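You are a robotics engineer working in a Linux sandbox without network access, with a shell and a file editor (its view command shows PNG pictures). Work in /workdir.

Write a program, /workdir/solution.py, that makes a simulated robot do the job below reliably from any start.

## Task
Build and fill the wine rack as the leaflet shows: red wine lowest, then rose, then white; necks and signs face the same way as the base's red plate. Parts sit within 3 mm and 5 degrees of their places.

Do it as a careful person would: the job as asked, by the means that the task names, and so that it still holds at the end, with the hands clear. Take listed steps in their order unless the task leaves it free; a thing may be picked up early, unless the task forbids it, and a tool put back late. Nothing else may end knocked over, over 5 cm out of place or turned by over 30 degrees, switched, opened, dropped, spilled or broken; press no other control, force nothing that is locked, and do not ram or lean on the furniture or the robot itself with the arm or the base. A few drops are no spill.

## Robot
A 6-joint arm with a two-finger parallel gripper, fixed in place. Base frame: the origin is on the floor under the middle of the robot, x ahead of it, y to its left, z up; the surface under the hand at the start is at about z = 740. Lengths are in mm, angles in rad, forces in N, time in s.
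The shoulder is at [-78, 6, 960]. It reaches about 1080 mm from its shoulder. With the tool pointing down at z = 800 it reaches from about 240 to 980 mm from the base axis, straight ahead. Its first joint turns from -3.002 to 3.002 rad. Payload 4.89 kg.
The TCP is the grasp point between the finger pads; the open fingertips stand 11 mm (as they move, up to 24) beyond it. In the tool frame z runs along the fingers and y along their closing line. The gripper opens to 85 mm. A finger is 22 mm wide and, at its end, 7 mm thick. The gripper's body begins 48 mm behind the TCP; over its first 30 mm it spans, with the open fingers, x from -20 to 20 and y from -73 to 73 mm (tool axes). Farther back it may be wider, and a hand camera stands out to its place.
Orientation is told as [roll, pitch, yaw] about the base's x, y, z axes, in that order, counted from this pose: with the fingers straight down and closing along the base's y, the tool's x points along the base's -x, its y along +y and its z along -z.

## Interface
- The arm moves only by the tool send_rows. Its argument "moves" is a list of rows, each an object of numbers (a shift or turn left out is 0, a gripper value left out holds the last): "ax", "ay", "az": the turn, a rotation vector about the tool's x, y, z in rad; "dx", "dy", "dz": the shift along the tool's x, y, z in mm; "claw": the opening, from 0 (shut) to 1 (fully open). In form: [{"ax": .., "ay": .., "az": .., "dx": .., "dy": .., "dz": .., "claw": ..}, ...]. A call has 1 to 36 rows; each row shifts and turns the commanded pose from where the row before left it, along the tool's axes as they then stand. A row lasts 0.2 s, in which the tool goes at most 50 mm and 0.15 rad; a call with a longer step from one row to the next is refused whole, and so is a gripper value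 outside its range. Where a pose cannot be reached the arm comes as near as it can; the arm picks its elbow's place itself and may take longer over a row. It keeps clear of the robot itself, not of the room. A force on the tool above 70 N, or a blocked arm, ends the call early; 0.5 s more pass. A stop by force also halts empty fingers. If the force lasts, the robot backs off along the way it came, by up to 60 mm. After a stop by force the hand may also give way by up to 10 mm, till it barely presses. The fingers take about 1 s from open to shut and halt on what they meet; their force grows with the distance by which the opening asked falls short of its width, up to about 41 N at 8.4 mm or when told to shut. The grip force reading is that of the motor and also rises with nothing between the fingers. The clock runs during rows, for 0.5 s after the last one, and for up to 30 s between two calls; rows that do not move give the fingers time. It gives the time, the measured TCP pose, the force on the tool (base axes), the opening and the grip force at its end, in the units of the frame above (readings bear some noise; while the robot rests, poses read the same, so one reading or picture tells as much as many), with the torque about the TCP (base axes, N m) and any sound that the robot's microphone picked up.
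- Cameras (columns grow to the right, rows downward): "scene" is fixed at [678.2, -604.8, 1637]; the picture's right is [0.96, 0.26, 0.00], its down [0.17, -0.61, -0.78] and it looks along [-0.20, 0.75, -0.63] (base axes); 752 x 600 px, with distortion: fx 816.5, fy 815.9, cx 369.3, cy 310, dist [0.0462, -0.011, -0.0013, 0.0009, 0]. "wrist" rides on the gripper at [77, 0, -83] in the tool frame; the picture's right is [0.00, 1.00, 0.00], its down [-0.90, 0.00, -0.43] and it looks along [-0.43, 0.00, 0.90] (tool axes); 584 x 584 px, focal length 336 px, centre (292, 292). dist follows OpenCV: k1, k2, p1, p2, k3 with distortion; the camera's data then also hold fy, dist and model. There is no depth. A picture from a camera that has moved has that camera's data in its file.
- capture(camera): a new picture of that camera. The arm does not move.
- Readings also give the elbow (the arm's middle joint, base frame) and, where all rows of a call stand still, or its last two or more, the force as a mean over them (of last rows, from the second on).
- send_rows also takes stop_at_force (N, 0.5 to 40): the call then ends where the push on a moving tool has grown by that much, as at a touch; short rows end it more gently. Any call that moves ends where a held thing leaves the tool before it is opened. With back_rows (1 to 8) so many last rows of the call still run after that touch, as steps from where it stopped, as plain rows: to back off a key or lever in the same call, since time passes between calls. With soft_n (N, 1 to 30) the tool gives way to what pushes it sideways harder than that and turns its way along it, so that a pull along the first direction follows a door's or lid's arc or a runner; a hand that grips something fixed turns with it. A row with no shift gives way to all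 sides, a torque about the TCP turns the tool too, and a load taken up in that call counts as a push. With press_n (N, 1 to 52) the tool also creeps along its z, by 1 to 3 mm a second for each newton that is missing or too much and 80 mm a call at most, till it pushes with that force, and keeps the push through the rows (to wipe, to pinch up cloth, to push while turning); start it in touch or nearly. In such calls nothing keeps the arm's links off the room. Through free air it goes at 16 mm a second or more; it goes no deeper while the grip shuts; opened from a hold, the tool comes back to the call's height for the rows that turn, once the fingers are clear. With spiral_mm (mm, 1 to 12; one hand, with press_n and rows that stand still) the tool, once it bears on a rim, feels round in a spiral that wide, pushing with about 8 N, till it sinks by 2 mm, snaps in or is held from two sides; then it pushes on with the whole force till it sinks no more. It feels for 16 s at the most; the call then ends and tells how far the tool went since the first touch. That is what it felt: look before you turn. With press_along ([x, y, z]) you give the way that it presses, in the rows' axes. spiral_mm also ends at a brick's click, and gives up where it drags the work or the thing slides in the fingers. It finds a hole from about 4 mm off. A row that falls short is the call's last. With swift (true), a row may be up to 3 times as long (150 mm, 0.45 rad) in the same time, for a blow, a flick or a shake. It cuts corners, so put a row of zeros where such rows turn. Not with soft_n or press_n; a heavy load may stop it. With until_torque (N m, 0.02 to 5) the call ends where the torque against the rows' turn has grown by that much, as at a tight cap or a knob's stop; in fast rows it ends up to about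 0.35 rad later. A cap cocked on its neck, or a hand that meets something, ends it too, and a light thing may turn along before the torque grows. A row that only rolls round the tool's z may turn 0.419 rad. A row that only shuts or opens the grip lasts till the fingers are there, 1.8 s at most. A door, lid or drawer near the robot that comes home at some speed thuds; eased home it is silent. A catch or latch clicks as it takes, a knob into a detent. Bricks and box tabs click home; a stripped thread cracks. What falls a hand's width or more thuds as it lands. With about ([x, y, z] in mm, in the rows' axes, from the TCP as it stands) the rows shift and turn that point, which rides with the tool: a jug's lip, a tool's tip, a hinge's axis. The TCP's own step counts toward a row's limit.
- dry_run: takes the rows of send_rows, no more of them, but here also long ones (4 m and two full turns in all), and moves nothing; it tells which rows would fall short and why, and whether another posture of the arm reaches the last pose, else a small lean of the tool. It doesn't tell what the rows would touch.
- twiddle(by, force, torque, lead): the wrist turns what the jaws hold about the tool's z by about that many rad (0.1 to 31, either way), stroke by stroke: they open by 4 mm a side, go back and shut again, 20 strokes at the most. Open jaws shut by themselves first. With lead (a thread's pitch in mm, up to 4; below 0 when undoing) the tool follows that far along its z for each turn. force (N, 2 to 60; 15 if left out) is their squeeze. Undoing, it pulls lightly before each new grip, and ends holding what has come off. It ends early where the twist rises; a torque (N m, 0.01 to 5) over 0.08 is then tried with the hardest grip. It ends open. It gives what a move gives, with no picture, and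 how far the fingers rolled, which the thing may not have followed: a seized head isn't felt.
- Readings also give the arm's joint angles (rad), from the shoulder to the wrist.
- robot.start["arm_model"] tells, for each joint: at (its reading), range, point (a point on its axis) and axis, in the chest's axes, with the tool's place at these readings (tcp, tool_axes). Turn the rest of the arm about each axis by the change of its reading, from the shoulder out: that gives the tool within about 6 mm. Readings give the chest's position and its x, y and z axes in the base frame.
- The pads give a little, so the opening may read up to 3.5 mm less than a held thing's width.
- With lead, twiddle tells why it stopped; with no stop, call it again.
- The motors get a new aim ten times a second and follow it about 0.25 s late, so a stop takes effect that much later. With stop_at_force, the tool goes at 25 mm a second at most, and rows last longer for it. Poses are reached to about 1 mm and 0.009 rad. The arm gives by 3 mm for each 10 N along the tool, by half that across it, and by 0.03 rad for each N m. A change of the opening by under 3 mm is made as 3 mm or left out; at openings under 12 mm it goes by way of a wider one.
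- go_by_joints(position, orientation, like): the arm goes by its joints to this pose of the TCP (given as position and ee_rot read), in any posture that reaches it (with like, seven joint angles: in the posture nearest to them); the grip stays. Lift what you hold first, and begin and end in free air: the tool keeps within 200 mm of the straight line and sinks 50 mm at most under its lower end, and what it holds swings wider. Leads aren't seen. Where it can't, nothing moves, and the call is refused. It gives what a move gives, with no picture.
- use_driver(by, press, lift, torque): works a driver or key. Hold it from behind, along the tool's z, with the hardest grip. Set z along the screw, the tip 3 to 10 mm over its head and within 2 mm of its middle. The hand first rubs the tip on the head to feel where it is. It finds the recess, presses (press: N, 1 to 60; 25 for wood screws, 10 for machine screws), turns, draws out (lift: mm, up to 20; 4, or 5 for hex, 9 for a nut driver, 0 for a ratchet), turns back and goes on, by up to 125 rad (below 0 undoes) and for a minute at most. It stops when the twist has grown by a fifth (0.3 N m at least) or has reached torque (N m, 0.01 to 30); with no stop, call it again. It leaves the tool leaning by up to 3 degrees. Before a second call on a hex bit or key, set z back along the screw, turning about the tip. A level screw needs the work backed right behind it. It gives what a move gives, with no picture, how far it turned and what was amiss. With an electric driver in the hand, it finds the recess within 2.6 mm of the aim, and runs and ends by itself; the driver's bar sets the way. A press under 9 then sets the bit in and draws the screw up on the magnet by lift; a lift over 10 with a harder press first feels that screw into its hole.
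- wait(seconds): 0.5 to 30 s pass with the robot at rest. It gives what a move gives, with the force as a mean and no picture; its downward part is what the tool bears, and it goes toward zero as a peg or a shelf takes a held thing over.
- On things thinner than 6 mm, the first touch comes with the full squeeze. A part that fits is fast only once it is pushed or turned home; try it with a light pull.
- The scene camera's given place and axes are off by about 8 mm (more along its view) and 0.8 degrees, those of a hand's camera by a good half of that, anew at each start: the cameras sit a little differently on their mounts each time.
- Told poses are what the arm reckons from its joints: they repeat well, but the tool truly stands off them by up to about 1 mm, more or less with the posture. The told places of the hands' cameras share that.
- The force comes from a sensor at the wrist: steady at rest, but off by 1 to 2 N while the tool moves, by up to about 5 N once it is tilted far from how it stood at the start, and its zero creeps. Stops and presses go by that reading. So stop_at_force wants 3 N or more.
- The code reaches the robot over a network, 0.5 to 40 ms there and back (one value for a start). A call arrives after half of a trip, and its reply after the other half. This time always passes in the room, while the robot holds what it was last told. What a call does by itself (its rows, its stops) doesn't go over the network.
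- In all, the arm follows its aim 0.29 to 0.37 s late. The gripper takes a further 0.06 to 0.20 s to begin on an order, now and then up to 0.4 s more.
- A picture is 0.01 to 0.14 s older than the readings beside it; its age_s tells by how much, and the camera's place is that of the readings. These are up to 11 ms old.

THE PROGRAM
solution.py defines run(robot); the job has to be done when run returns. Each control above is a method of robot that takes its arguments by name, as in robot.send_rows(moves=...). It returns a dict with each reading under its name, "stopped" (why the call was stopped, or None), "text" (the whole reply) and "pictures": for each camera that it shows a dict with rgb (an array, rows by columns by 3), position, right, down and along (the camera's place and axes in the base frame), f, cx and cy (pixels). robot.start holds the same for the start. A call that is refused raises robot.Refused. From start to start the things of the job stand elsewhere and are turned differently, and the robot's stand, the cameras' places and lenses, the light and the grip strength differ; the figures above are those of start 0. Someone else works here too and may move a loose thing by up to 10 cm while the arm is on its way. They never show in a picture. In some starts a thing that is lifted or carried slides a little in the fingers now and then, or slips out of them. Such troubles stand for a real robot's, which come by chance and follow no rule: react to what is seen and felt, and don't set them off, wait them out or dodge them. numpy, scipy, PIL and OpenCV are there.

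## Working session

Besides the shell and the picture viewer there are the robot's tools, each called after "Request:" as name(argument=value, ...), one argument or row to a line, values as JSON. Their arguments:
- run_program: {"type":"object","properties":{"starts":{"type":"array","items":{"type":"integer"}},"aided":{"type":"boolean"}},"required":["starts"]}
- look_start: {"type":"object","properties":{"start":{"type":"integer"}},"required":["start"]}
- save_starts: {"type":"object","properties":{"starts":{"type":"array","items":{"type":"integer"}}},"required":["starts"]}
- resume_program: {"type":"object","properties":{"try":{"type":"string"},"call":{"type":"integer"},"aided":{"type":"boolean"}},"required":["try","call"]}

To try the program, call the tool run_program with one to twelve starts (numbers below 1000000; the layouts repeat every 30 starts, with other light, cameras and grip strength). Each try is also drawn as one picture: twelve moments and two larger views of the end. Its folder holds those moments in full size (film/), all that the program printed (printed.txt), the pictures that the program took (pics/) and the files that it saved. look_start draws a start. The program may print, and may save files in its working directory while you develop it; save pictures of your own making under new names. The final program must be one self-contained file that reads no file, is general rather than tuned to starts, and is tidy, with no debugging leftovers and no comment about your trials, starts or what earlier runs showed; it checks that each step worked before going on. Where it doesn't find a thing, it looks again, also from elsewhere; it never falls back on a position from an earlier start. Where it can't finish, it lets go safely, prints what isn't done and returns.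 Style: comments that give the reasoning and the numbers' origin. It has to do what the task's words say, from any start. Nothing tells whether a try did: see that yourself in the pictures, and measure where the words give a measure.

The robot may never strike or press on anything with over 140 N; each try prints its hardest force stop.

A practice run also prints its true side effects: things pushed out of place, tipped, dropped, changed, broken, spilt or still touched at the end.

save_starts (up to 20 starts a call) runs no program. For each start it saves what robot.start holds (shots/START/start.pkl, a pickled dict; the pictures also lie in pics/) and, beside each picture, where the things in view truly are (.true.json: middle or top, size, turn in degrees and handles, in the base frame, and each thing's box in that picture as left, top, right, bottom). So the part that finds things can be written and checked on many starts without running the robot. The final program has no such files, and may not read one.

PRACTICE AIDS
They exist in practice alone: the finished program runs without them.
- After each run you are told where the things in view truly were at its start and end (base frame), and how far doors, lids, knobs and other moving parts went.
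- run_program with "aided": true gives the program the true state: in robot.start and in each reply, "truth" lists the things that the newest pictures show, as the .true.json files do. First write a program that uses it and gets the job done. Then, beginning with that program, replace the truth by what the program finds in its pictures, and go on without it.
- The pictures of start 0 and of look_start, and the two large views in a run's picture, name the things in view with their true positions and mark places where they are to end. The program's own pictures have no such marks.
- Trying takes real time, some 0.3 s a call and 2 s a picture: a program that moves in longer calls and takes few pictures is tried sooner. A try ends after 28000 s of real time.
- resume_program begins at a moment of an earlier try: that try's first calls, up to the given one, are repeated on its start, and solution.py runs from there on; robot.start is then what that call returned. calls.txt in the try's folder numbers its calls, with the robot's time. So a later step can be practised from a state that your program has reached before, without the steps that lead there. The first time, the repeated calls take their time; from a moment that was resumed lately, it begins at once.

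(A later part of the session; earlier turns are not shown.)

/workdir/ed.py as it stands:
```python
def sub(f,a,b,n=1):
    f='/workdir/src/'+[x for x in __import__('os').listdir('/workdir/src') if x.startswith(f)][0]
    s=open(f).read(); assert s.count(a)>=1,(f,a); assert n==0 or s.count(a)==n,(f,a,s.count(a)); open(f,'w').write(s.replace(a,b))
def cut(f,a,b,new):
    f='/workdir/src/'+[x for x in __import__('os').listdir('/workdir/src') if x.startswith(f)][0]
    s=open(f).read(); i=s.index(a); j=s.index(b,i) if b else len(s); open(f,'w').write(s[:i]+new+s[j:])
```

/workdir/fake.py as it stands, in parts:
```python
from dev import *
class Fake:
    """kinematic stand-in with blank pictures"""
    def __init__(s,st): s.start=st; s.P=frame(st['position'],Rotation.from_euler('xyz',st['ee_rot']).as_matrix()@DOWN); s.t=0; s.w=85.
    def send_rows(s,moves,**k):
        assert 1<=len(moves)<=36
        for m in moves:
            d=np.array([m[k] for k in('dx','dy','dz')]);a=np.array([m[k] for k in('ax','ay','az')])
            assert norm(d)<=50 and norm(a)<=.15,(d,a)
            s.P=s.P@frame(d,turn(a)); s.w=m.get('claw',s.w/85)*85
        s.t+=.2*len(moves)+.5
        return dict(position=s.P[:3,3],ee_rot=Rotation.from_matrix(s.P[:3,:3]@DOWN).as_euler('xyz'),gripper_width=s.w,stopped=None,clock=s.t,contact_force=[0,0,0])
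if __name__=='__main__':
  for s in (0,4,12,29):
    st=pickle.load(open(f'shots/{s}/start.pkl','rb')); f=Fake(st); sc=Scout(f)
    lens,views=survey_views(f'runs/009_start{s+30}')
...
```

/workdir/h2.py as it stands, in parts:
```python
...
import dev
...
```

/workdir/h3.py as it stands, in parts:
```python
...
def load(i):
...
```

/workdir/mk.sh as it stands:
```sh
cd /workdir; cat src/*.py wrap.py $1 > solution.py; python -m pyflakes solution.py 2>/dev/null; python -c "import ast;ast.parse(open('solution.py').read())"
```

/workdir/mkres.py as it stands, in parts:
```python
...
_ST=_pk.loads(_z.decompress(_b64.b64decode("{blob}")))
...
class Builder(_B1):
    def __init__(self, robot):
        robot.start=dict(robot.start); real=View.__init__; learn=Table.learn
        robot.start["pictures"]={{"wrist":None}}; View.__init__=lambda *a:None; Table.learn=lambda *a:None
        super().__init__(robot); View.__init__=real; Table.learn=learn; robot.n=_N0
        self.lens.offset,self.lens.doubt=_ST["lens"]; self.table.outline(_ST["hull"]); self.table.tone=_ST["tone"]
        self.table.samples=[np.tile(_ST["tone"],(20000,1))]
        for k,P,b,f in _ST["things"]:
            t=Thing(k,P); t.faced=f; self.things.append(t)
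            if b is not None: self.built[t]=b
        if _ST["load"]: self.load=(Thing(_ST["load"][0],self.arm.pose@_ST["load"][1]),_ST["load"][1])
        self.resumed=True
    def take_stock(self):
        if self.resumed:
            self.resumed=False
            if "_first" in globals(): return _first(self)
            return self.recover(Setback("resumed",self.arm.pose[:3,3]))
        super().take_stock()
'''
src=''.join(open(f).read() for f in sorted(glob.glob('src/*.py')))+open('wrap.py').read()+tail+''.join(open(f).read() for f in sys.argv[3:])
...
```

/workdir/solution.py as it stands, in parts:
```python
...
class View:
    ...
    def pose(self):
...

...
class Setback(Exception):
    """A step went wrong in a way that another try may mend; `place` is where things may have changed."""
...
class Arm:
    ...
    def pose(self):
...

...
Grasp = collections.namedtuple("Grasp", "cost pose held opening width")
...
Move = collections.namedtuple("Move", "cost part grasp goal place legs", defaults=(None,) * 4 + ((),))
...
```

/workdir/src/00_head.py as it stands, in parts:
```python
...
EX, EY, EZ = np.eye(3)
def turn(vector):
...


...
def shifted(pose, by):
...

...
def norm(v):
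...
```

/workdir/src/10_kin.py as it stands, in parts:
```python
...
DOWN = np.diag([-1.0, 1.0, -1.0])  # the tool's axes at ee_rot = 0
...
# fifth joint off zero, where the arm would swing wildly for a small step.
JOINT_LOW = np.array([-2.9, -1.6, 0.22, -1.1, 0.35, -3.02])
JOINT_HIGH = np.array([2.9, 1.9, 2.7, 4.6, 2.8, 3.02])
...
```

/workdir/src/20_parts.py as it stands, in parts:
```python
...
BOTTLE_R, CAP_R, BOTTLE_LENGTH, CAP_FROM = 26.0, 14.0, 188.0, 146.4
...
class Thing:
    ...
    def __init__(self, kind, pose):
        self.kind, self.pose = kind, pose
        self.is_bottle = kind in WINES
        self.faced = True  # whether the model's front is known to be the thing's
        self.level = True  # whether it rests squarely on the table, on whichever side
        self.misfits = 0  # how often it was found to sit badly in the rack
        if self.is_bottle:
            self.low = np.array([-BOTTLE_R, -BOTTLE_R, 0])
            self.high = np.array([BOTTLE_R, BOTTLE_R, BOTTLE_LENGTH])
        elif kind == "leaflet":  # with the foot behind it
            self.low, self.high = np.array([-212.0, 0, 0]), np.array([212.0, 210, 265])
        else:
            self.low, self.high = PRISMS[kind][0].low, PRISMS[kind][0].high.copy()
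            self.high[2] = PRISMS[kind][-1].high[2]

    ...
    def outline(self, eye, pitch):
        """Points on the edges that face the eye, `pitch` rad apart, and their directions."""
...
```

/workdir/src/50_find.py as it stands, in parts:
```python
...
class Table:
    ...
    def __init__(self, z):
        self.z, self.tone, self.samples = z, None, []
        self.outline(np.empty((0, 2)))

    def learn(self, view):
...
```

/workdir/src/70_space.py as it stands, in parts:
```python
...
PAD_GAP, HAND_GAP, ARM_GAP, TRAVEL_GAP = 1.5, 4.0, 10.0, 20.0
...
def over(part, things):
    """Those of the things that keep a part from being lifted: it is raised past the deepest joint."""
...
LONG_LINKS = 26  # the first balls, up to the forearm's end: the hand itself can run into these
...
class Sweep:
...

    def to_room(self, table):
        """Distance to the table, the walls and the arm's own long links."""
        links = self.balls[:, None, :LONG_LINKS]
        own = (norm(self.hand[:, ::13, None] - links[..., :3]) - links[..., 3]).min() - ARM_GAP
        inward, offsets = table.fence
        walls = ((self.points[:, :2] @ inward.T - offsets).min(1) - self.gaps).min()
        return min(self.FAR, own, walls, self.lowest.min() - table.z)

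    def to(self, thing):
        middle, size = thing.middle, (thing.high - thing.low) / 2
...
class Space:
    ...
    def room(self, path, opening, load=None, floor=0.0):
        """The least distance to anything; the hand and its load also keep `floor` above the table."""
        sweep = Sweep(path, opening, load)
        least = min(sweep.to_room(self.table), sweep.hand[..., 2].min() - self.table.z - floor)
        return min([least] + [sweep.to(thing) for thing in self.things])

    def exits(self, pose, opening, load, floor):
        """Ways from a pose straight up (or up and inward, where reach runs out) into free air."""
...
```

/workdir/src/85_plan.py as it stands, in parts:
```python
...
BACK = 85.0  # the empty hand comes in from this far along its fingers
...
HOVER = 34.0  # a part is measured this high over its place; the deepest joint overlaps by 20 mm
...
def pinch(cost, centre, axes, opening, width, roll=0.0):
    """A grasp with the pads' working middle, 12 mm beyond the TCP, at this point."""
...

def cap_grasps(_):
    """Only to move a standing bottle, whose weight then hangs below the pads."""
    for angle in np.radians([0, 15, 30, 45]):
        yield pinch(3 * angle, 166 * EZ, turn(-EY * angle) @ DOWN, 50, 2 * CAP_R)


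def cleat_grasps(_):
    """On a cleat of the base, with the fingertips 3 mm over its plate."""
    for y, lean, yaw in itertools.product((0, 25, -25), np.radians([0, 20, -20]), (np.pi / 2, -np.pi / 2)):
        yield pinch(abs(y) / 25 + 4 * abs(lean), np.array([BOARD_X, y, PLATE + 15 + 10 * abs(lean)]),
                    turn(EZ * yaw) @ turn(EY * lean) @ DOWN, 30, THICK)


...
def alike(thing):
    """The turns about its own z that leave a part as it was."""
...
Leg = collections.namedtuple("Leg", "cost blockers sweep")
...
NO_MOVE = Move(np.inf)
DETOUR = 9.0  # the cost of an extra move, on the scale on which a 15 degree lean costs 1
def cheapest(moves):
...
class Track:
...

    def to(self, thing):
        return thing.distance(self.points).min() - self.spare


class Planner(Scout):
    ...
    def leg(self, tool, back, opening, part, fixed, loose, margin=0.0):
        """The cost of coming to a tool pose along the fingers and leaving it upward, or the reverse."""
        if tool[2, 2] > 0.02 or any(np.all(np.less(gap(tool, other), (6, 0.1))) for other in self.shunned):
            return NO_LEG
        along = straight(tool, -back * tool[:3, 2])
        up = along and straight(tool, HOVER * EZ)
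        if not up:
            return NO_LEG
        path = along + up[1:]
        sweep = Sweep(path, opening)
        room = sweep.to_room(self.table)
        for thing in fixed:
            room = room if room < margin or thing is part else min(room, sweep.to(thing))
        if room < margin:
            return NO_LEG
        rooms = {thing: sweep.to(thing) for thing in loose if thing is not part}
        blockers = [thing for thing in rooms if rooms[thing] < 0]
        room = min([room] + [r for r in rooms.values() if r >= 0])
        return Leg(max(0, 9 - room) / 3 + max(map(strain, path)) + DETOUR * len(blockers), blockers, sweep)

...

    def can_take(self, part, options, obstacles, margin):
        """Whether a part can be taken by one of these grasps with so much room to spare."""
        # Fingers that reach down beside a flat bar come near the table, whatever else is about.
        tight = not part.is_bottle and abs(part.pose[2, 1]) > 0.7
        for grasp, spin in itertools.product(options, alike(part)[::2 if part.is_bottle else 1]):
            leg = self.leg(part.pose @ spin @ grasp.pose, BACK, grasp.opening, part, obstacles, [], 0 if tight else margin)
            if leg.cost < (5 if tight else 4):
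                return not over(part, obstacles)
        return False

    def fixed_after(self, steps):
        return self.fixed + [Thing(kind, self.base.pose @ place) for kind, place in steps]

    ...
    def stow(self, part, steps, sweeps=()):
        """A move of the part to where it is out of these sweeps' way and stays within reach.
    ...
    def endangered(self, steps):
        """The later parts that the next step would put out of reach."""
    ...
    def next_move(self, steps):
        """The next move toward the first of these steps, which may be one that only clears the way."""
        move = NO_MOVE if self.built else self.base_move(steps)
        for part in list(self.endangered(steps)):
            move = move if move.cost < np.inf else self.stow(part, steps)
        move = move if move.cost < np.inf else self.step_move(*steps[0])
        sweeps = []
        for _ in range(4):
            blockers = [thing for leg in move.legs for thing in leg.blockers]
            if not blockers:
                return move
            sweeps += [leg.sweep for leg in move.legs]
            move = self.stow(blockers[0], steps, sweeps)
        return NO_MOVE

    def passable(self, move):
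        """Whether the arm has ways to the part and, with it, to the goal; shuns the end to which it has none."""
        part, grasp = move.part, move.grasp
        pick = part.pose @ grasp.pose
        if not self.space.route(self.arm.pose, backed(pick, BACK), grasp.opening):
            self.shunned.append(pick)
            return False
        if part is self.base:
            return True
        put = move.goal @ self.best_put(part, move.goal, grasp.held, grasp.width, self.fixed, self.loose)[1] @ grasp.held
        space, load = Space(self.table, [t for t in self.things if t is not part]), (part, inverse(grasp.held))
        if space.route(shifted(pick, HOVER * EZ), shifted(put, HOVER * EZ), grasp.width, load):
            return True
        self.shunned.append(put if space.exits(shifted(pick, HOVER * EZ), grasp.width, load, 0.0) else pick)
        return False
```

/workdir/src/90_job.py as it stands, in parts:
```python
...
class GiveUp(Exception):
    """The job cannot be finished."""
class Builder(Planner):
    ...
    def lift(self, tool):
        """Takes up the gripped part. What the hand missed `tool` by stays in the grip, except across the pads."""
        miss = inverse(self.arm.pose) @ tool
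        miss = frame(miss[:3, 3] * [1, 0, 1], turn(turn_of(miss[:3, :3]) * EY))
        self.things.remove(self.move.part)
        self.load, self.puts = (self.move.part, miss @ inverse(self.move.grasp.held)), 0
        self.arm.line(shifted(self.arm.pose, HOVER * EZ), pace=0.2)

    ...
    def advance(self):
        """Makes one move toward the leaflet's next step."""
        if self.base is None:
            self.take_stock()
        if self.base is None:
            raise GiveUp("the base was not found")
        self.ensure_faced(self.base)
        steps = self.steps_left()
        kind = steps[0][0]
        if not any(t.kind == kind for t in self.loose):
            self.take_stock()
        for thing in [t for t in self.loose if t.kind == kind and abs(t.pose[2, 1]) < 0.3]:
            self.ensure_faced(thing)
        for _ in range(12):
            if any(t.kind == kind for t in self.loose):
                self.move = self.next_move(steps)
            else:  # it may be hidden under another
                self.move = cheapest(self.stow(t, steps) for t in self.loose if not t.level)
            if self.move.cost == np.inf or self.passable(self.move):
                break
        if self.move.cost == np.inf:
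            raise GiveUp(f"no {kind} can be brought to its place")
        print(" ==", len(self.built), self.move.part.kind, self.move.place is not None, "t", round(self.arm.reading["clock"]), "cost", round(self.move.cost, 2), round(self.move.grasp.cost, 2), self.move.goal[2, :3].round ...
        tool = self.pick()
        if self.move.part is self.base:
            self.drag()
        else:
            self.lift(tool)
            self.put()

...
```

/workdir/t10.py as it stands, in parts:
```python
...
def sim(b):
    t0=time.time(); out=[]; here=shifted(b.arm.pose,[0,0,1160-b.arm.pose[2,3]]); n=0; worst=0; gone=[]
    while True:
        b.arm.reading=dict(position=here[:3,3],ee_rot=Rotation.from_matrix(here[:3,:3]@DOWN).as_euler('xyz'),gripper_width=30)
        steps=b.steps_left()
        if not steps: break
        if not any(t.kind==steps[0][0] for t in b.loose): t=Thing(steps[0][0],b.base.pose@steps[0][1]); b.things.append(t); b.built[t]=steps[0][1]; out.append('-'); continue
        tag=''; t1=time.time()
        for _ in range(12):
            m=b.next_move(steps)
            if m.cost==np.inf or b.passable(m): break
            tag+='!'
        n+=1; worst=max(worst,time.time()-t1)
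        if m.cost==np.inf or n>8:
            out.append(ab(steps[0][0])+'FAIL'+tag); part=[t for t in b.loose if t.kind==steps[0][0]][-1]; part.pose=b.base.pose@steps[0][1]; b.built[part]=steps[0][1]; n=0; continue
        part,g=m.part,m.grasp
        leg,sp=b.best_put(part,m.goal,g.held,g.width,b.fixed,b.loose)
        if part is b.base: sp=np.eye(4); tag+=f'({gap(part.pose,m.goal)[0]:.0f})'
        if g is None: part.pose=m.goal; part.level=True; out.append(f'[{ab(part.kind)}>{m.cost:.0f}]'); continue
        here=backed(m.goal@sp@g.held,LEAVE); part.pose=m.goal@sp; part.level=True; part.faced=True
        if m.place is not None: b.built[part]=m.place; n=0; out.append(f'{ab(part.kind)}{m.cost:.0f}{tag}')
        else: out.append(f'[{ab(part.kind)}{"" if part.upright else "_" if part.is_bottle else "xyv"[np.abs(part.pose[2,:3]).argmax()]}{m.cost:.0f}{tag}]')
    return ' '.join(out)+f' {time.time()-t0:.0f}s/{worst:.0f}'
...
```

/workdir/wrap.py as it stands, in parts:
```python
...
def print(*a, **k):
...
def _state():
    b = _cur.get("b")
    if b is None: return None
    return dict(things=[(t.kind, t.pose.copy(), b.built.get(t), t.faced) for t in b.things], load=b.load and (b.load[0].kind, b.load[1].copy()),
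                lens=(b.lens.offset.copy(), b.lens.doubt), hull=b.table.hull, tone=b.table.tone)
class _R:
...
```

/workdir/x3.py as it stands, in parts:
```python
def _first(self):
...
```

View /workdir/v/a.png

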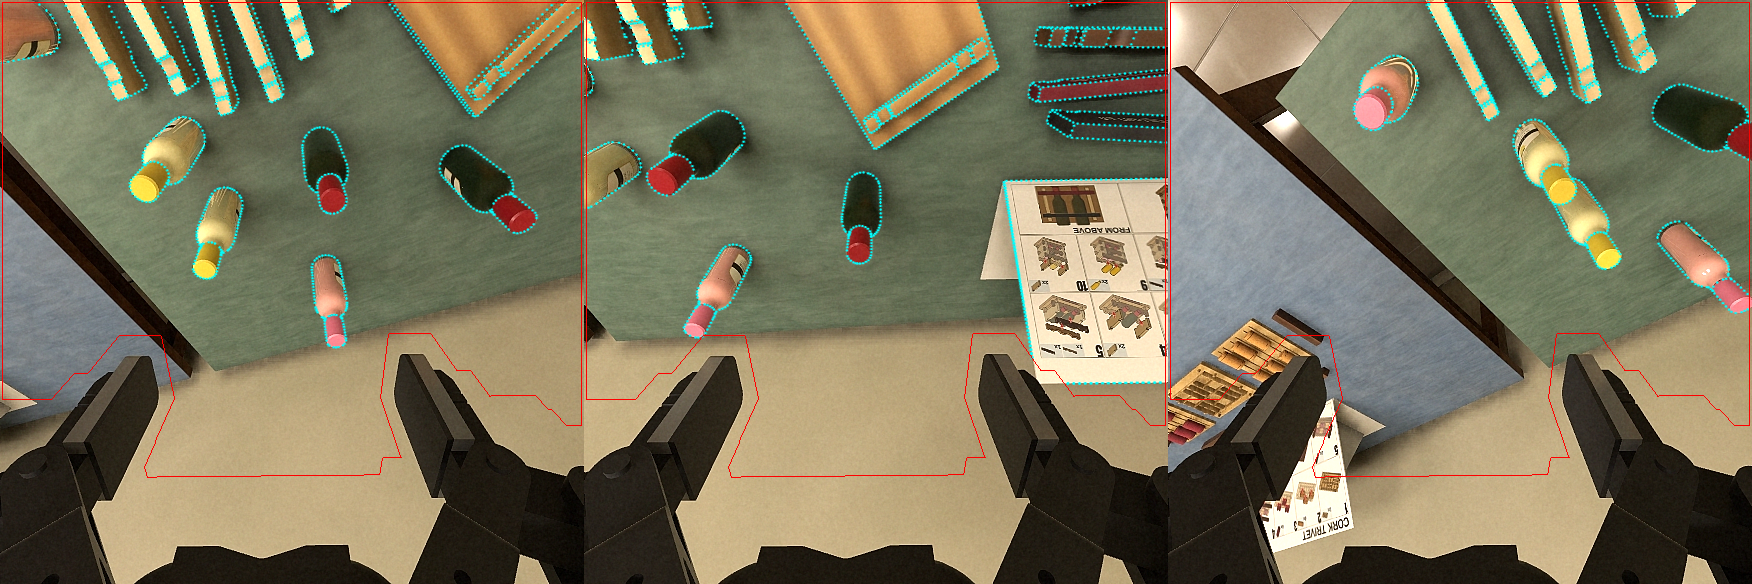

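```bash
cd /workdir && python - <<'EOF'
from ed import *
sub('10','JOINT_LOW = np.array([-2.9, -1.6, 0.22,','JOINT_LOW = np.array([-2.9, -1.6, 0.15,')
cut('70','    def to_room(self','    def to(self','''    def to_room(self, table):
        """Distance to the walls and the arm's own long links."""
        links = self.balls[:, None, :LONG_LINKS]
        own = (norm(self.hand[:, ::13, None] - links[..., :3]) - links[..., 3]).min() - ARM_GAP
        inward, offsets = table.fence
        walls = ((self.points[:, :2] @ inward.T - offsets).min(1) - self.gaps).min() + table.leeway
        return min(self.FAR, own, walls)

''')
sub('70','least = min(sweep.to_room(self.table), sweep.hand[..., 2].min() - self.table.z - floor)\n        return min([least]','lowest = min(sweep.lowest.min(), sweep.hand[..., 2].min() - floor) - self.table.z\n        return min([lowest, sweep.to_room(self.table)]')
sub('50','''        self.outline(np.empty((0, 2)))
''','''        self.leeway = 0.0  # how far the hand may go beyond the fence
        self.outline(np.empty((0, 2)))
''')
sub('85','''        room = sweep.to_room(self.table)
        for thing in fixed:''','''        room = sweep.to_room(self.table) if sweep.lowest.min() > self.table.z else -1.0
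        for thing in fixed:''')
sub('85','''        return Leg(max(0, 9 - room) / 3 + max(map(strain, path)) + DETOUR * len(blockers), blockers, sweep)''','''        tight = max(0, 9 - room) / 3 + max(0, self.table.z + 4 - sweep.lowest.min()) / 4
        return Leg(tight + max(map(strain, path)) + DETOUR * len(blockers), blockers, sweep)''')
cut('85','    def can_take(self','    def fixed_after','''    def can_take(self, part, options, obstacles, margin):
        """Whether a part can be taken by one of these grasps with so much room to spare."""
        spins = alike(part)[::2 if part.is_bottle and part.upright else 1]
        return not over(part, obstacles) and any(
            self.leg(part.pose @ spin @ grasp.pose, BACK, grasp.opening, part, obstacles, [], margin).cost < 4
            for grasp in options for spin in spins)

''')
cut('85','def cap_grasps','def cleat_grasps','''def cap_grasps(_):
    """Only to move a standing bottle, whose weight then hangs below the pads.

    The arm reaches farthest with the hand about 65 degrees off the vertical, and with the fingertips.
    """
    for angle, short in itertools.product(np.radians([0, 15, 30, 45, 60, 70]), (0, 6)):
        axes = turn(-EY * angle) @ DOWN
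        yield pinch(3 * angle + short / 3, 166 * EZ - short * axes[:, 2], axes, 50, 2 * CAP_R)


''')
sub('85','''        for part in list(self.endangered(steps)):
            move = move if move.cost < np.inf else self.stow(part, steps)
''','''        for part in list(self.endangered(steps)):
            move = move if move.cost < np.inf or part.moves > 3 else self.stow(part, steps)
''')
sub('20','''        self.misfits = 0 ''','''        self.moves = 0  # how often it was picked up
        self.misfits = 0 ''')
sub('90','''        self.things.remove(self.move.part)
''','''        self.things.remove(self.move.part)
        self.move.part.moves += 1
''')
cut('90','        for _ in range(12):','        print(" =="','''        self.move = self.choose(steps)
        if self.move.cost == np.inf:
            raise GiveUp(f"no {kind} can be brought to its place")
''')
open('src/85_plan.py','a').write('')
sub('85','''        self.shunned.append(put if space.exits(shifted(pick, HOVER * EZ), grasp.width, load, 0.0) else pick)
        return False
''','''        self.shunned.append(put if space.exits(shifted(pick, HOVER * EZ), grasp.width, load, 0.0) else pick)
        return False

    def choose(self, steps):
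        """The next move for which the arm has a way. Only if there is none may the hand pass the table's edge."""
        for self.table.leeway in (0.0, 30.0, 70.0):
            for _ in range(12):
                if any(t.kind == steps[0][0] for t in self.loose):
                    move = self.next_move(steps)
                else:  # it may be hidden under another
                    move = cheapest(self.stow(t, steps) for t in self.loose if not t.level)
                if move.cost == np.inf:
                    break
                if self.passable(move):
                    return move
        return NO_MOVE
''')
EOF
python - <<'EOF'
s=open('/workdir/t10.py').read()
s=s.replace('''        for _ in range(12):
            m=b.next_move(steps)
            if m.cost==np.inf or b.passable(m): break
            tag+='!'
''','''        k=len(b.shunned); m=b.choose(steps); k=len(b.shunned)-k; tag=(f'!{k}' if k else '')+('L' if b.table.leeway else '')
''').replace("part.level=True; part.faced=True","part.level=True; part.faced=True; part.moves+=1")
open('/workdir/t10.py','w').write(s)
EOF
(OMP_NUM_THREADS=1 python h2.py 0 'start11 rose|start6 red' > v/o1.txt 2>&1 &  OMP_NUM_THREADS=1 python h2.py 1 'white|start8' > v/o2.txt 2>&1; wait); cat v/o1.txt v/o2.txt
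```

```text
2 start11 rose wine or3 dr5 rw4 rw5 sb2 sb2 or4 dr2 pw3 pw4 sb2 sb3 or2 - ww3 ww4 sb4 sb2 bs2 rs4 7s/1
12 start6 red wine [rw_3] or2 dr2 rw2 rw4 sb2 sb2 or5 dr2 pw3!1 [pw25] pw4 sb2 sb2 or7 dr2 ww3 ww4 sb7 sb2 bs8 rs3 9s/1
5 start17 white wine or2 dr3 rw4 rw4 sb2 sb2 or3 dr2 pw3 pw4 sb3 sb6 or2 - ww3 ww3L sb2 - bs3 rs8 12s/2
15 start8 dark rail or0 [drx28] [dr21!2] dr2 rw4 rw6 sb2 sb3 or6 [drx23] dr7 pw3 pw5 sb5 sb5 or2 [drx24!1] dr8 ww3 ww4 sb2 sb5 bs2 rs2 37s/15
```

```bash
cd /workdir && python - <<'EOF'
s=open('wrap.py').read()
s=s.replace("tone=b.table.tone)","tone=b.table.tone,\n                level=[t.level for t in b.things], move=b.move and b.move.grasp and (b.move.goal, b.move.place, tuple(b.move.grasp)))")
open('wrap.py','w').write(s)
s=open('mkres.py').read()
s=s.replace('''        self.resumed=True
    def take_stock(self):
        if self.resumed:
            self.resumed=False
            if "_first" in globals(): return _first(self)
            return self.recover(Setback("resumed",self.arm.pose[:3,3]))
        super().take_stock()
''','''        for t,l in zip(self.things,_ST.get("level",[])): t.level=l
        if _ST.get("move") and self.load: g,p,gr=_ST["move"]; self.move=Move(0,self.load[0],Grasp(*gr),g,p)
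        self.resumed=True
    def advance(self):
        if self.resumed:
            self.resumed=False
            if "_first" in globals(): return _first(self)
            raise Setback("resumed",self.arm.pose[:3,3])
        super().advance()
    def put(self):
        if self.resumed: self.resumed=False
        super().put()
    def holds(self):
        if self.resumed and self.arm.opening<8 or self.move is None: raise Setback("resumed",self.arm.pose[:3,3])
        return super().holds()
    def recover(self,s):
        self.resumed=False; super().recover(s)
''')
open('mkres.py','w').write(s)
EOF
sh mk.sh; wc -l solution.py
```

```text
2340 solution.py
```

Request:
run_program(
  starts=[3,8,114,96],
)

```text
start 3: the program ran to its end; ended at 947 s after 442 calls; force stops 0; side effects: none; picture: runs/018_start3/film.png
truly, at the start (base frame, mm): rack base middle [536.0, 536.0, 758.0], turned 50.0 degrees; dark neck rail middle [248.0, 691.0, 762.0], turned -48.0 degrees; oak bottle rail middle [170.0, 579.0, 758.0], turned -42.0 degrees; red wine quarter bottle middle [430.0, 303.0, 834.0], turned -126.0 degrees; red wine quarter bottle middle [813.0, 282.0, 834.0], turned -34.0 degrees; pale side board middle [625.0, 388.0, 773.0], turned 58.0 degrees; pale side board middle [644.0, 275.0, 773.0], turned 39.0 degrees; dark neck rail middle [300.0, 713.0, 762.0], turned -45.0 degrees; oak bottle rail middle [244.0, 577.0, 758.0], turned -41.0 degrees; rose wine quarter bottle middle [924.0, 465.0, 834.0], turned -117.0 degrees; rose wine quarter bottle middle [725.0, 652.0, 834.0], turned 133.0 degrees; pale side board middle [674.0, 240.0, 773.0], turned 42.0 degrees; pale side board middle [669.0, 165.0, 773.0], turned 48.0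 degrees; dark neck rail middle [362.0, 717.0, 762.0], turned -43.0 degrees; oak bottle rail middle [254.0, 629.0, 758.0], turned -45.0 degrees; white wine quarter bottle middle [816.0, 10.0, 834.0], turned 108.0 degrees
truly, at the end (base frame, mm): rack base middle [536.0, 536.0, 758.0], turned 50.0 degrees; dark neck rail middle [577.0, 500.0, 942.0], turned -130.0 degrees; oak bottle rail middle [494.0, 571.0, 782.0], turned -130.0 degrees; red wine quarter bottle middle [556.0, 572.0, 812.0], turned 50.0 degrees; red wine quarter bottle middle [504.0, 510.0, 812.0], turned 50.0 degrees; pale side board middle [477.0, 465.0, 821.0], turned -40.0 degrees; pale side board middle [595.0, 606.0, 821.0], turned 140.0 degrees; dark neck rail middle [578.0, 500.0, 864.0], turned -130.0 degrees; oak bottle rail middle [494.0, 571.0, 860.0], turned -130.0 degrees; rose wine quarter bottle middle [498.0, 515.0, 890.0], turned -130.0 degrees; rose wine quarter bottle middle [554.0, 572.0, 890.0], turned 50.0 degrees; pale side board middle [595.0, 606.0, 899.0], turned -40.0 degrees; pale side board middle [594.0, 606.0, 977.0], turned 140.0 degrees; dark neck rail middle [578.0, 500.0, 786.0], turned -130.0 degrees; oak bottle rail middle [493.0, 571.0, 938.0], turned -130.0 degrees; white wine quarter bottle middle [555.0, 572.0, 968.0], turned 50.0 degrees
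Setback: the arm fell short of its aim.
Setback: the arm fell short of its aim.
Setback: the arm fell short of its aim.
Setback: the arm fell short of its aim.
Setback: the arm fell short of its aim.
Setback: the arm fell short of its aim.
The rose wine does not sit well.
The rack is built and filled.
real s 752 cpu 68

start 8: the program ran to its end; ended at 877 s after 423 calls; force stops 0; side effects: none; picture: runs/018_start8/film.png
truly, at the start (base frame, mm): rack base middle [345.0, 371.0, 758.0], turned 38.0 degrees; dark neck rail middle [74.0, 660.0, 762.0], turned -42.0 degrees; oak bottle rail middle [-2.0, 543.0, 758.0], turned -43.0 degrees; red wine quarter bottle middle [571.0, 476.0, 834.0], turned 171.0 degrees; red wine quarter bottle middle [639.0, -13.0, 834.0], turned -152.0 degrees; pale side board middle [458.0, 286.0, 773.0], turned 43.0 degrees; pale side board middle [432.0, 211.0, 773.0], turned 45.0 degrees; dark neck rail middle [142.0, 658.0, 762.0], turned -45.0 degrees; oak bottle rail middle [28.0, 564.0, 758.0], turned -45.0 degrees; rose wine quarter bottle middle [772.0, 482.0, 834.0], turned 82.0 degrees; rose wine quarter bottle middle [412.0, 583.0, 834.0], turned -101.0 degrees; pale side board middle [444.0, 164.0, 773.0], turned 39.0 degrees; pale side board middle [521.0, 165.0, 773.0], turned 42.0 degrees; dark neck rail middle [168.0, 700.0, 762.0], turned 137.0 degrees; oak bottle rail middle [127.0, 535.0, 758.0], turned 138.0 degrees; white wine quarter bottle middle [717.0, 165.0, 834.0], turned 118.0 degrees
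truly, at the end (base frame, mm): rack base middle [345.0, 371.0, 758.0], turned 38.0 degrees; dark neck rail middle [379.0, 328.0, 864.0], turned -142.0 degrees; oak bottle rail middle [310.0, 414.0, 860.0], turned -142.0 degrees; red wine quarter bottle middle [308.0, 353.0, 812.0], turned 38.0 degrees; red wine quarter bottle middle [371.0, 403.0, 812.0], turned 39.0 degrees; pale side board middle [273.0, 313.0, 977.0], turned 128.0 degrees; pale side board middle [417.0, 428.0, 899.0], turned -52.0 degrees; dark neck rail middle [379.0, 328.0, 942.0], turned -141.0 degrees; oak bottle rail middle [310.0, 414.0, 938.0], turned -141.0 degrees; rose wine quarter bottle middle [308.0, 353.0, 890.0], turned 38.0 degrees; rose wine quarter bottle middle [371.0, 402.0, 890.0], turned 38.0 degrees; pale side board middle [273.0, 314.0, 821.0], turned -51.0 degrees; pale side board middle [273.0, 314.0, 899.0], turned -52.0 degrees; dark neck rail middle [379.0, 328.0, 786.0], turned 38.0 degrees; oak bottle rail middle [310.0, 414.0, 782.0], turned 38.0 degrees; white wine quarter bottle middle [309.0, 352.0, 968.0], turned -141.0 degrees
Setback: the arm was stopped: stopped in row 7: the held thing left the tool; the commanded pose is now the measured one.
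The dark rail has slipped out.
Setback: the arm fell short of its aim.
The rack is built and filled.
real s 684 cpu 68

start 114: the program ran to its end; ended at 977 s after 463 calls; force stops 0; side effects: none; picture: runs/018_start114/film.png
truly, at the start (base frame, mm): rack base middle [622.0, 546.0, 758.0], turned 48.0 degrees; dark neck rail middle [306.0, 642.0, 762.0], turned -65.0 degrees; oak bottle rail middle [254.0, 576.0, 758.0], turned -45.0 degrees; red wine quarter bottle middle [997.0, 196.0, 834.0], turned 170.0 degrees; red wine quarter bottle middle [910.0, 82.0, 834.0], turned -54.0 degrees; pale side board middle [635.0, 254.0, 773.0], turned 44.0 degrees; pale side board middle [670.0, 222.0, 773.0], turned 46.0 degrees; dark neck rail middle [365.0, 729.0, 762.0], turned -43.0 degrees; oak bottle rail middle [494.0, 371.0, 758.0], turned -71.0 degrees; rose wine quarter bottle middle [840.0, 402.0, 834.0], turned -1.0 degrees; rose wine quarter bottle middle [784.0, 472.0, 834.0], turned 101.0 degrees; pale side board middle [716.0, 211.0, 773.0], turned 49.0 degrees; pale side board middle [740.0, 165.0, 773.0], turned 40.0 degrees; dark neck rail middle [455.0, 556.0, 762.0], turned -137.0 degrees; oak bottle rail middle [160.0, 605.0, 758.0], turned 136.0 degrees; white wine quarter bottle middle [1028.0, 376.0, 834.0], turned 166.0 degrees
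truly, at the end (base frame, mm): rack base middle [627.0, 524.0, 758.0], turned 48.0 degrees; dark neck rail middle [669.0, 488.0, 864.0], turned -132.0 degrees; oak bottle rail middle [588.0, 562.0, 938.0], turned -132.0 degrees; red wine quarter bottle middle [595.0, 500.0, 812.0], turned 48.0 degrees; red wine quarter bottle middle [648.0, 560.0, 812.0], turned -132.0 degrees; pale side board middle [690.0, 593.0, 821.0], turned -42.0 degrees; pale side board middle [566.0, 456.0, 821.0], turned 138.0 degrees; dark neck rail middle [669.0, 487.0, 786.0], turned -132.0 degrees; oak bottle rail middle [587.0, 561.0, 782.0], turned -132.0 degrees; rose wine quarter bottle middle [594.0, 502.0, 890.0], turned -132.0 degrees; rose wine quarter bottle middle [650.0, 560.0, 890.0], turned 48.0 degrees; pale side board middle [691.0, 593.0, 899.0], turned -42.0 degrees; pale side board middle [568.0, 457.0, 977.0], turned 138.0 degrees; dark neck rail middle [670.0, 488.0, 942.0], turned -132.0 degrees; oak bottle rail middle [588.0, 562.0, 860.0], turned 48.0 degrees; white wine quarter bottle middle [596.0, 501.0, 968.0], turned 48.0 degrees
The red wine does not sit well.
The rose wine does not sit well.
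The rack is built and filled.
real s 771 cpu 69

start 96: the program ran to its end; ended at 0 s after 0 calls; force stops 0; side effects: none; picture: runs/018_start96/film.png
truly, at the start (base frame, mm): rack base middle [598.0, 474.0, 758.0], turned 72.0 degrees; dark neck rail middle [347.0, 654.0, 762.0], turned -45.0 degrees; oak bottle rail middle [229.0, 574.0, 758.0], turned -45.0 degrees; red wine quarter bottle middle [840.0, 392.0, 834.0], turned 132.0 degrees; red wine quarter bottle middle [782.0, 592.0, 834.0], turned 85.0 degrees; pale side board middle [640.0, 282.0, 773.0], turned 47.0 degrees; pale side board middle [691.0, 267.0, 773.0], turned 46.0 degrees; dark neck rail middle [363.0, 704.0, 762.0], turned -38.0 degrees; oak bottle rail middle [282.0, 619.0, 758.0], turned -46.0 degrees; rose wine quarter bottle middle [851.0, 23.0, 834.0], turned 116.0 degrees; rose wine quarter bottle middle [1028.0, 495.0, 834.0], turned -152.0 degrees; pale side board middle [742.0, 251.0, 773.0], turned 46.0 degrees; pale side board middle [770.0, 213.0, 773.0], turned 36.0 degrees; dark neck rail middle [425.0, 723.0, 762.0], turned -50.0 degrees; oak bottle rail middle [325.0, 629.0, 758.0], turned -45.0 degrees; white wine quarter bottle middle [902.0, 212.0, 834.0], turned -8.0 degrees
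truly, at the end (base frame, mm): rack base middle [598.0, 474.0, 758.0], turned 72.0 degrees; dark neck rail middle [347.0, 654.0, 762.0], turned -45.0 degrees; oak bottle rail middle [229.0, 574.0, 758.0], turned -45.0 degrees; red wine quarter bottle middle [840.0, 392.0, 834.0], turned 132.0 degrees; red wine quarter bottle middle [782.0, 592.0, 834.0], turned 85.0 degrees; pale side board middle [640.0, 282.0, 773.0], turned 47.0 degrees; pale side board middle [691.0, 267.0, 773.0], turned 46.0 degrees; dark neck rail middle [363.0, 704.0, 762.0], turned -38.0 degrees; oak bottle rail middle [282.0, 619.0, 758.0], turned -46.0 degrees; rose wine quarter bottle middle [851.0, 23.0, 834.0], turned 116.0 degrees; rose wine quarter bottle middle [1028.0, 495.0, 834.0], turned -152.0 degrees; pale side board middle [742.0, 251.0, 773.0], turned 46.0 degrees; pale side board middle [770.0, 213.0, 773.0], turned 36.0 degrees; dark neck rail middle [425.0, 723.0, 762.0], turned -50.0 degrees; oak bottle rail middle [325.0, 629.0, 758.0], turned -45.0 degrees; white wine quarter bottle middle [902.0, 212.0, 834.0], turned -8.0 degrees
CRASH stock()
    ~~~~~~~~~~~~~~~^^
  File "solution.py", line 1497, in take_stock
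    views = self.survey(phase)
  File "solution.py", line 1438, in survey
    new = self.snapshot(pose, (UNSEEN,)) if self.table.inside(eye) > -40 else []
                                            ~~~~~~~~~~~~~~~~~^^^^^
  File "solution.py", line 726, in inside
    return cv2.pointPolygonTest(self.hull, (float(point[0]), float(point[1])), True)
           ~~~~~~~~~~~~~~~~~~~~^^^^^^^^^^^^^^^^^^^^^^^^^^^^^^^^^^^^^^^^^^^^^^^^^^^^^
cv2.error: OpenCV(4.12.0) /io/opencv/modules/imgproc/src/geometry.cpp:105: error: (-215:Assertion failed) total >= 0 && (depth == CV_32S || depth == CV_32F) in function 'pointPolygonTest'


real s 0 cpu 0
```

```bash
cd /workdir && grep -n -A3 "short" runs/018_start3/log.txt | cut -c1-330 | head -12; grep -h "   short" runs/018_start8/log.txt | cut -c1-330; awk '/== 8 /{p=1} /== 11 /{p=0} p' runs/018_start3/log.txt | grep -v "^  # [0-9]*$" | grep -E "==|in hand|sits|still|down|Setback" | cut -c1-150
```

```text
84:   short clock: 201.2
85-position: [763.6, 336.2, 1025.9]
86-ee_rot: [-0.005, -1.05, -0.852]
87-contact_force: [0.6, -0.8, -1.2]
--
93:out of reach, approached as far as the arm can: row 11 (row 11: the arm would meet the robot's body; short by 6.0 mm and 0.035 rad)
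94-joints allow a turn about the tool's z of: [1.745, -2.967]
95-chest position: [0.1, 0.3, 959.9]
96-chest axes: [[1.0, 0.0002, 0.0], [-0.0002, 1.0, 0.0], [0.0, 0.0, 1.0]] [[ -0.308   0.754   0.58  761.548]
--
100:Setback: the arm fell short of its aim.
101-   at 3 [ 764.  336. 1026.] 74.3
   short clock: 801.8
 == 8 rose wine True t 425 cost 3.62 1.2 [-0.  1.  0.]
   in hand [0.92] [-1.    0.04 -3.84] [ 0.    -0.011 -0.001]
   in hand [0.49, 0.87] [-2.12  0.14 -0.39] [-0.    -0.018  0.   ]
   down [ 1.4  -0.26  1.62] [ 0.1 -0.6 -2.1]
   sits rose wine True [0.14 1.12 0.  ] [-0.  0. -0.]
 == 9 rose wine True t 466 cost 4.44 1.2 [-0.  1.  0.]
   in hand [0.95] [-0.99  0.57 -2.3 ] [-0.    -0.002  0.   ]
   in hand [0.42, 0.85] [-5.01  0.09 -9.21] [-0.    -0.103  0.   ]
   down [-0.16 -0.51  4.41] [-0.5 -0.6 -3.5]
   in hand [0.82] [-1.06 -0.02  0.68] [-0.    0.01  0.  ]
   down [ 0.29 -0.04  2.41] [-0.4 -0.2 -3.7]
   sits rose wine True [0.32 3.09 0.  ] [-0.    -0.     0.001]
   still rose wine True [0.09 1.5  0.  ] [ 0.    -0.     0.002]
 == 9 rose wine True t 513 cost 3.56 0 [-0.  1.  0.]
   in hand [0.95] [-0.05  0.53  1.04] [0.    0.003 0.001]
   in hand [0.96] [ 0.25 -0.14 -0.48] [ 0.    -0.004 -0.001]
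   down [0.38 0.21 1.68] [ 0.2  0.1 -2.7]
   sits rose wine True [ 0.22 -0.31 -0.  ] [-0.     0.    -0.001]
   still rose wine True [0.04 1.28 0.  ] [ 0.    -0.     0.003]
 == 10 side board True t 543 cost 2.02 0.0 [-0.  0.  1.]
   in hand [0.98] [0.05 0.39 1.63] [ 0.001 -0.011  0.001]
   in hand [0.98] [0.26 0.09 0.31] [-0.     0.008 -0.001]
   down [0.03 0.39 0.56] [ 0.2 -0.1  0. ]
   sits side board True [0.04 0.44 0.27] [ 0.003 -0.001 -0.006]
   still rose wine True [-0.19 -0.18  0.  ] [-0.     0.    -0.004]
   still rose wine True [0.11 0.97 0.  ] [-0.     0.    -0.004]
```

```bash
cd /workdir && grep -hE "(sits|still) .*wine" runs/018_start{8,114}/log.txt | cut -c1-80 | awk '{printf "%s; ", $0} END{print ""}' | sed 's/  */ /g; s/ wine True//g; s/\] \[[^]]*\]/]/g'; python -c "
import cv2,numpy as np
cv2.imwrite('v/a.png',np.hstack([cv2.resize(cv2.imread('runs/018_start96/pics/000_wrist.png'),(400,400)),cv2.resize(cv2.imread('runs/018_start96/pics/000_scene.png'),(500,400))]))"
```

```text
 sits red [0.36 0.09 0. ]; sits red [ 0.01 -0.31 0. ]; still red [0.28 0.33 0. ]; still red [-0.14 -0.24 0. ]; still red [0.4 0.34 0. ]; still red [ 0.04 -0.48 -0. ]; still red [ 0.56 1.13 -0. ]; sits rose [ 0.12 -0.49 0. ]; sits rose [ 0.13 -0.17 -0. ]; still rose [-0.01 -0.35 -0. ]; still rose [-0.11 -0.22 0. ]; still rose [ 0.07 -0.38 0. ]; still rose [-0.23 -0.25 0. ]; still rose [ 0.07 -0.24 0. ]; sits white [ 0.03 -0.92 -0. ]; sits white [ 0.29 -0.89 -0. ]; still white [-0.04 0.53 -0. ]; still white [-0.05 -0.92 0. ]; still white [-0.06 -0.56 0. ]; sits red [0.33 0.57 0. ]; sits red [ 0.25 -1.72 -0. ]; still red [ 0.42 0.68 -0. ]; sits red [ 0.49 0.61 -0. ]; still red [ 0.52 0.56 -0. ]; still red [-0.01 -0.53 -0. ]; still red [-0.01 0.27 -0. ]; still red [-0.64 0.66 -0. ];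 still red [ 0.5 0.54 -0. ]; sits rose [ 0.27 -3.02 -0. ]; sits rose [ 0.26 -1.06 -0. ]; sits rose [ 0.26 -0.26 -0. ]; still rose [ 0.2 -1.05 -0. ]; still rose [ 0.52 -0.17 -0. ]; still rose [ 0.39 -0.99 0. ]; still rose [-0.34 0.06 0. ]; still rose [-0.27 -0.3 -0. ]; sits white [0.14 0.81 0. ]; sits white [ 0.33 -0.18 0. ]; still white [0.16 1.06 0. ]; still white [ 0.32 -0.05 0. ]; still white [0.09 0.67 0. ]; still white [-0.27 -0.19 0. ]; still white [-0.04 0.93 -0. ]; 
```

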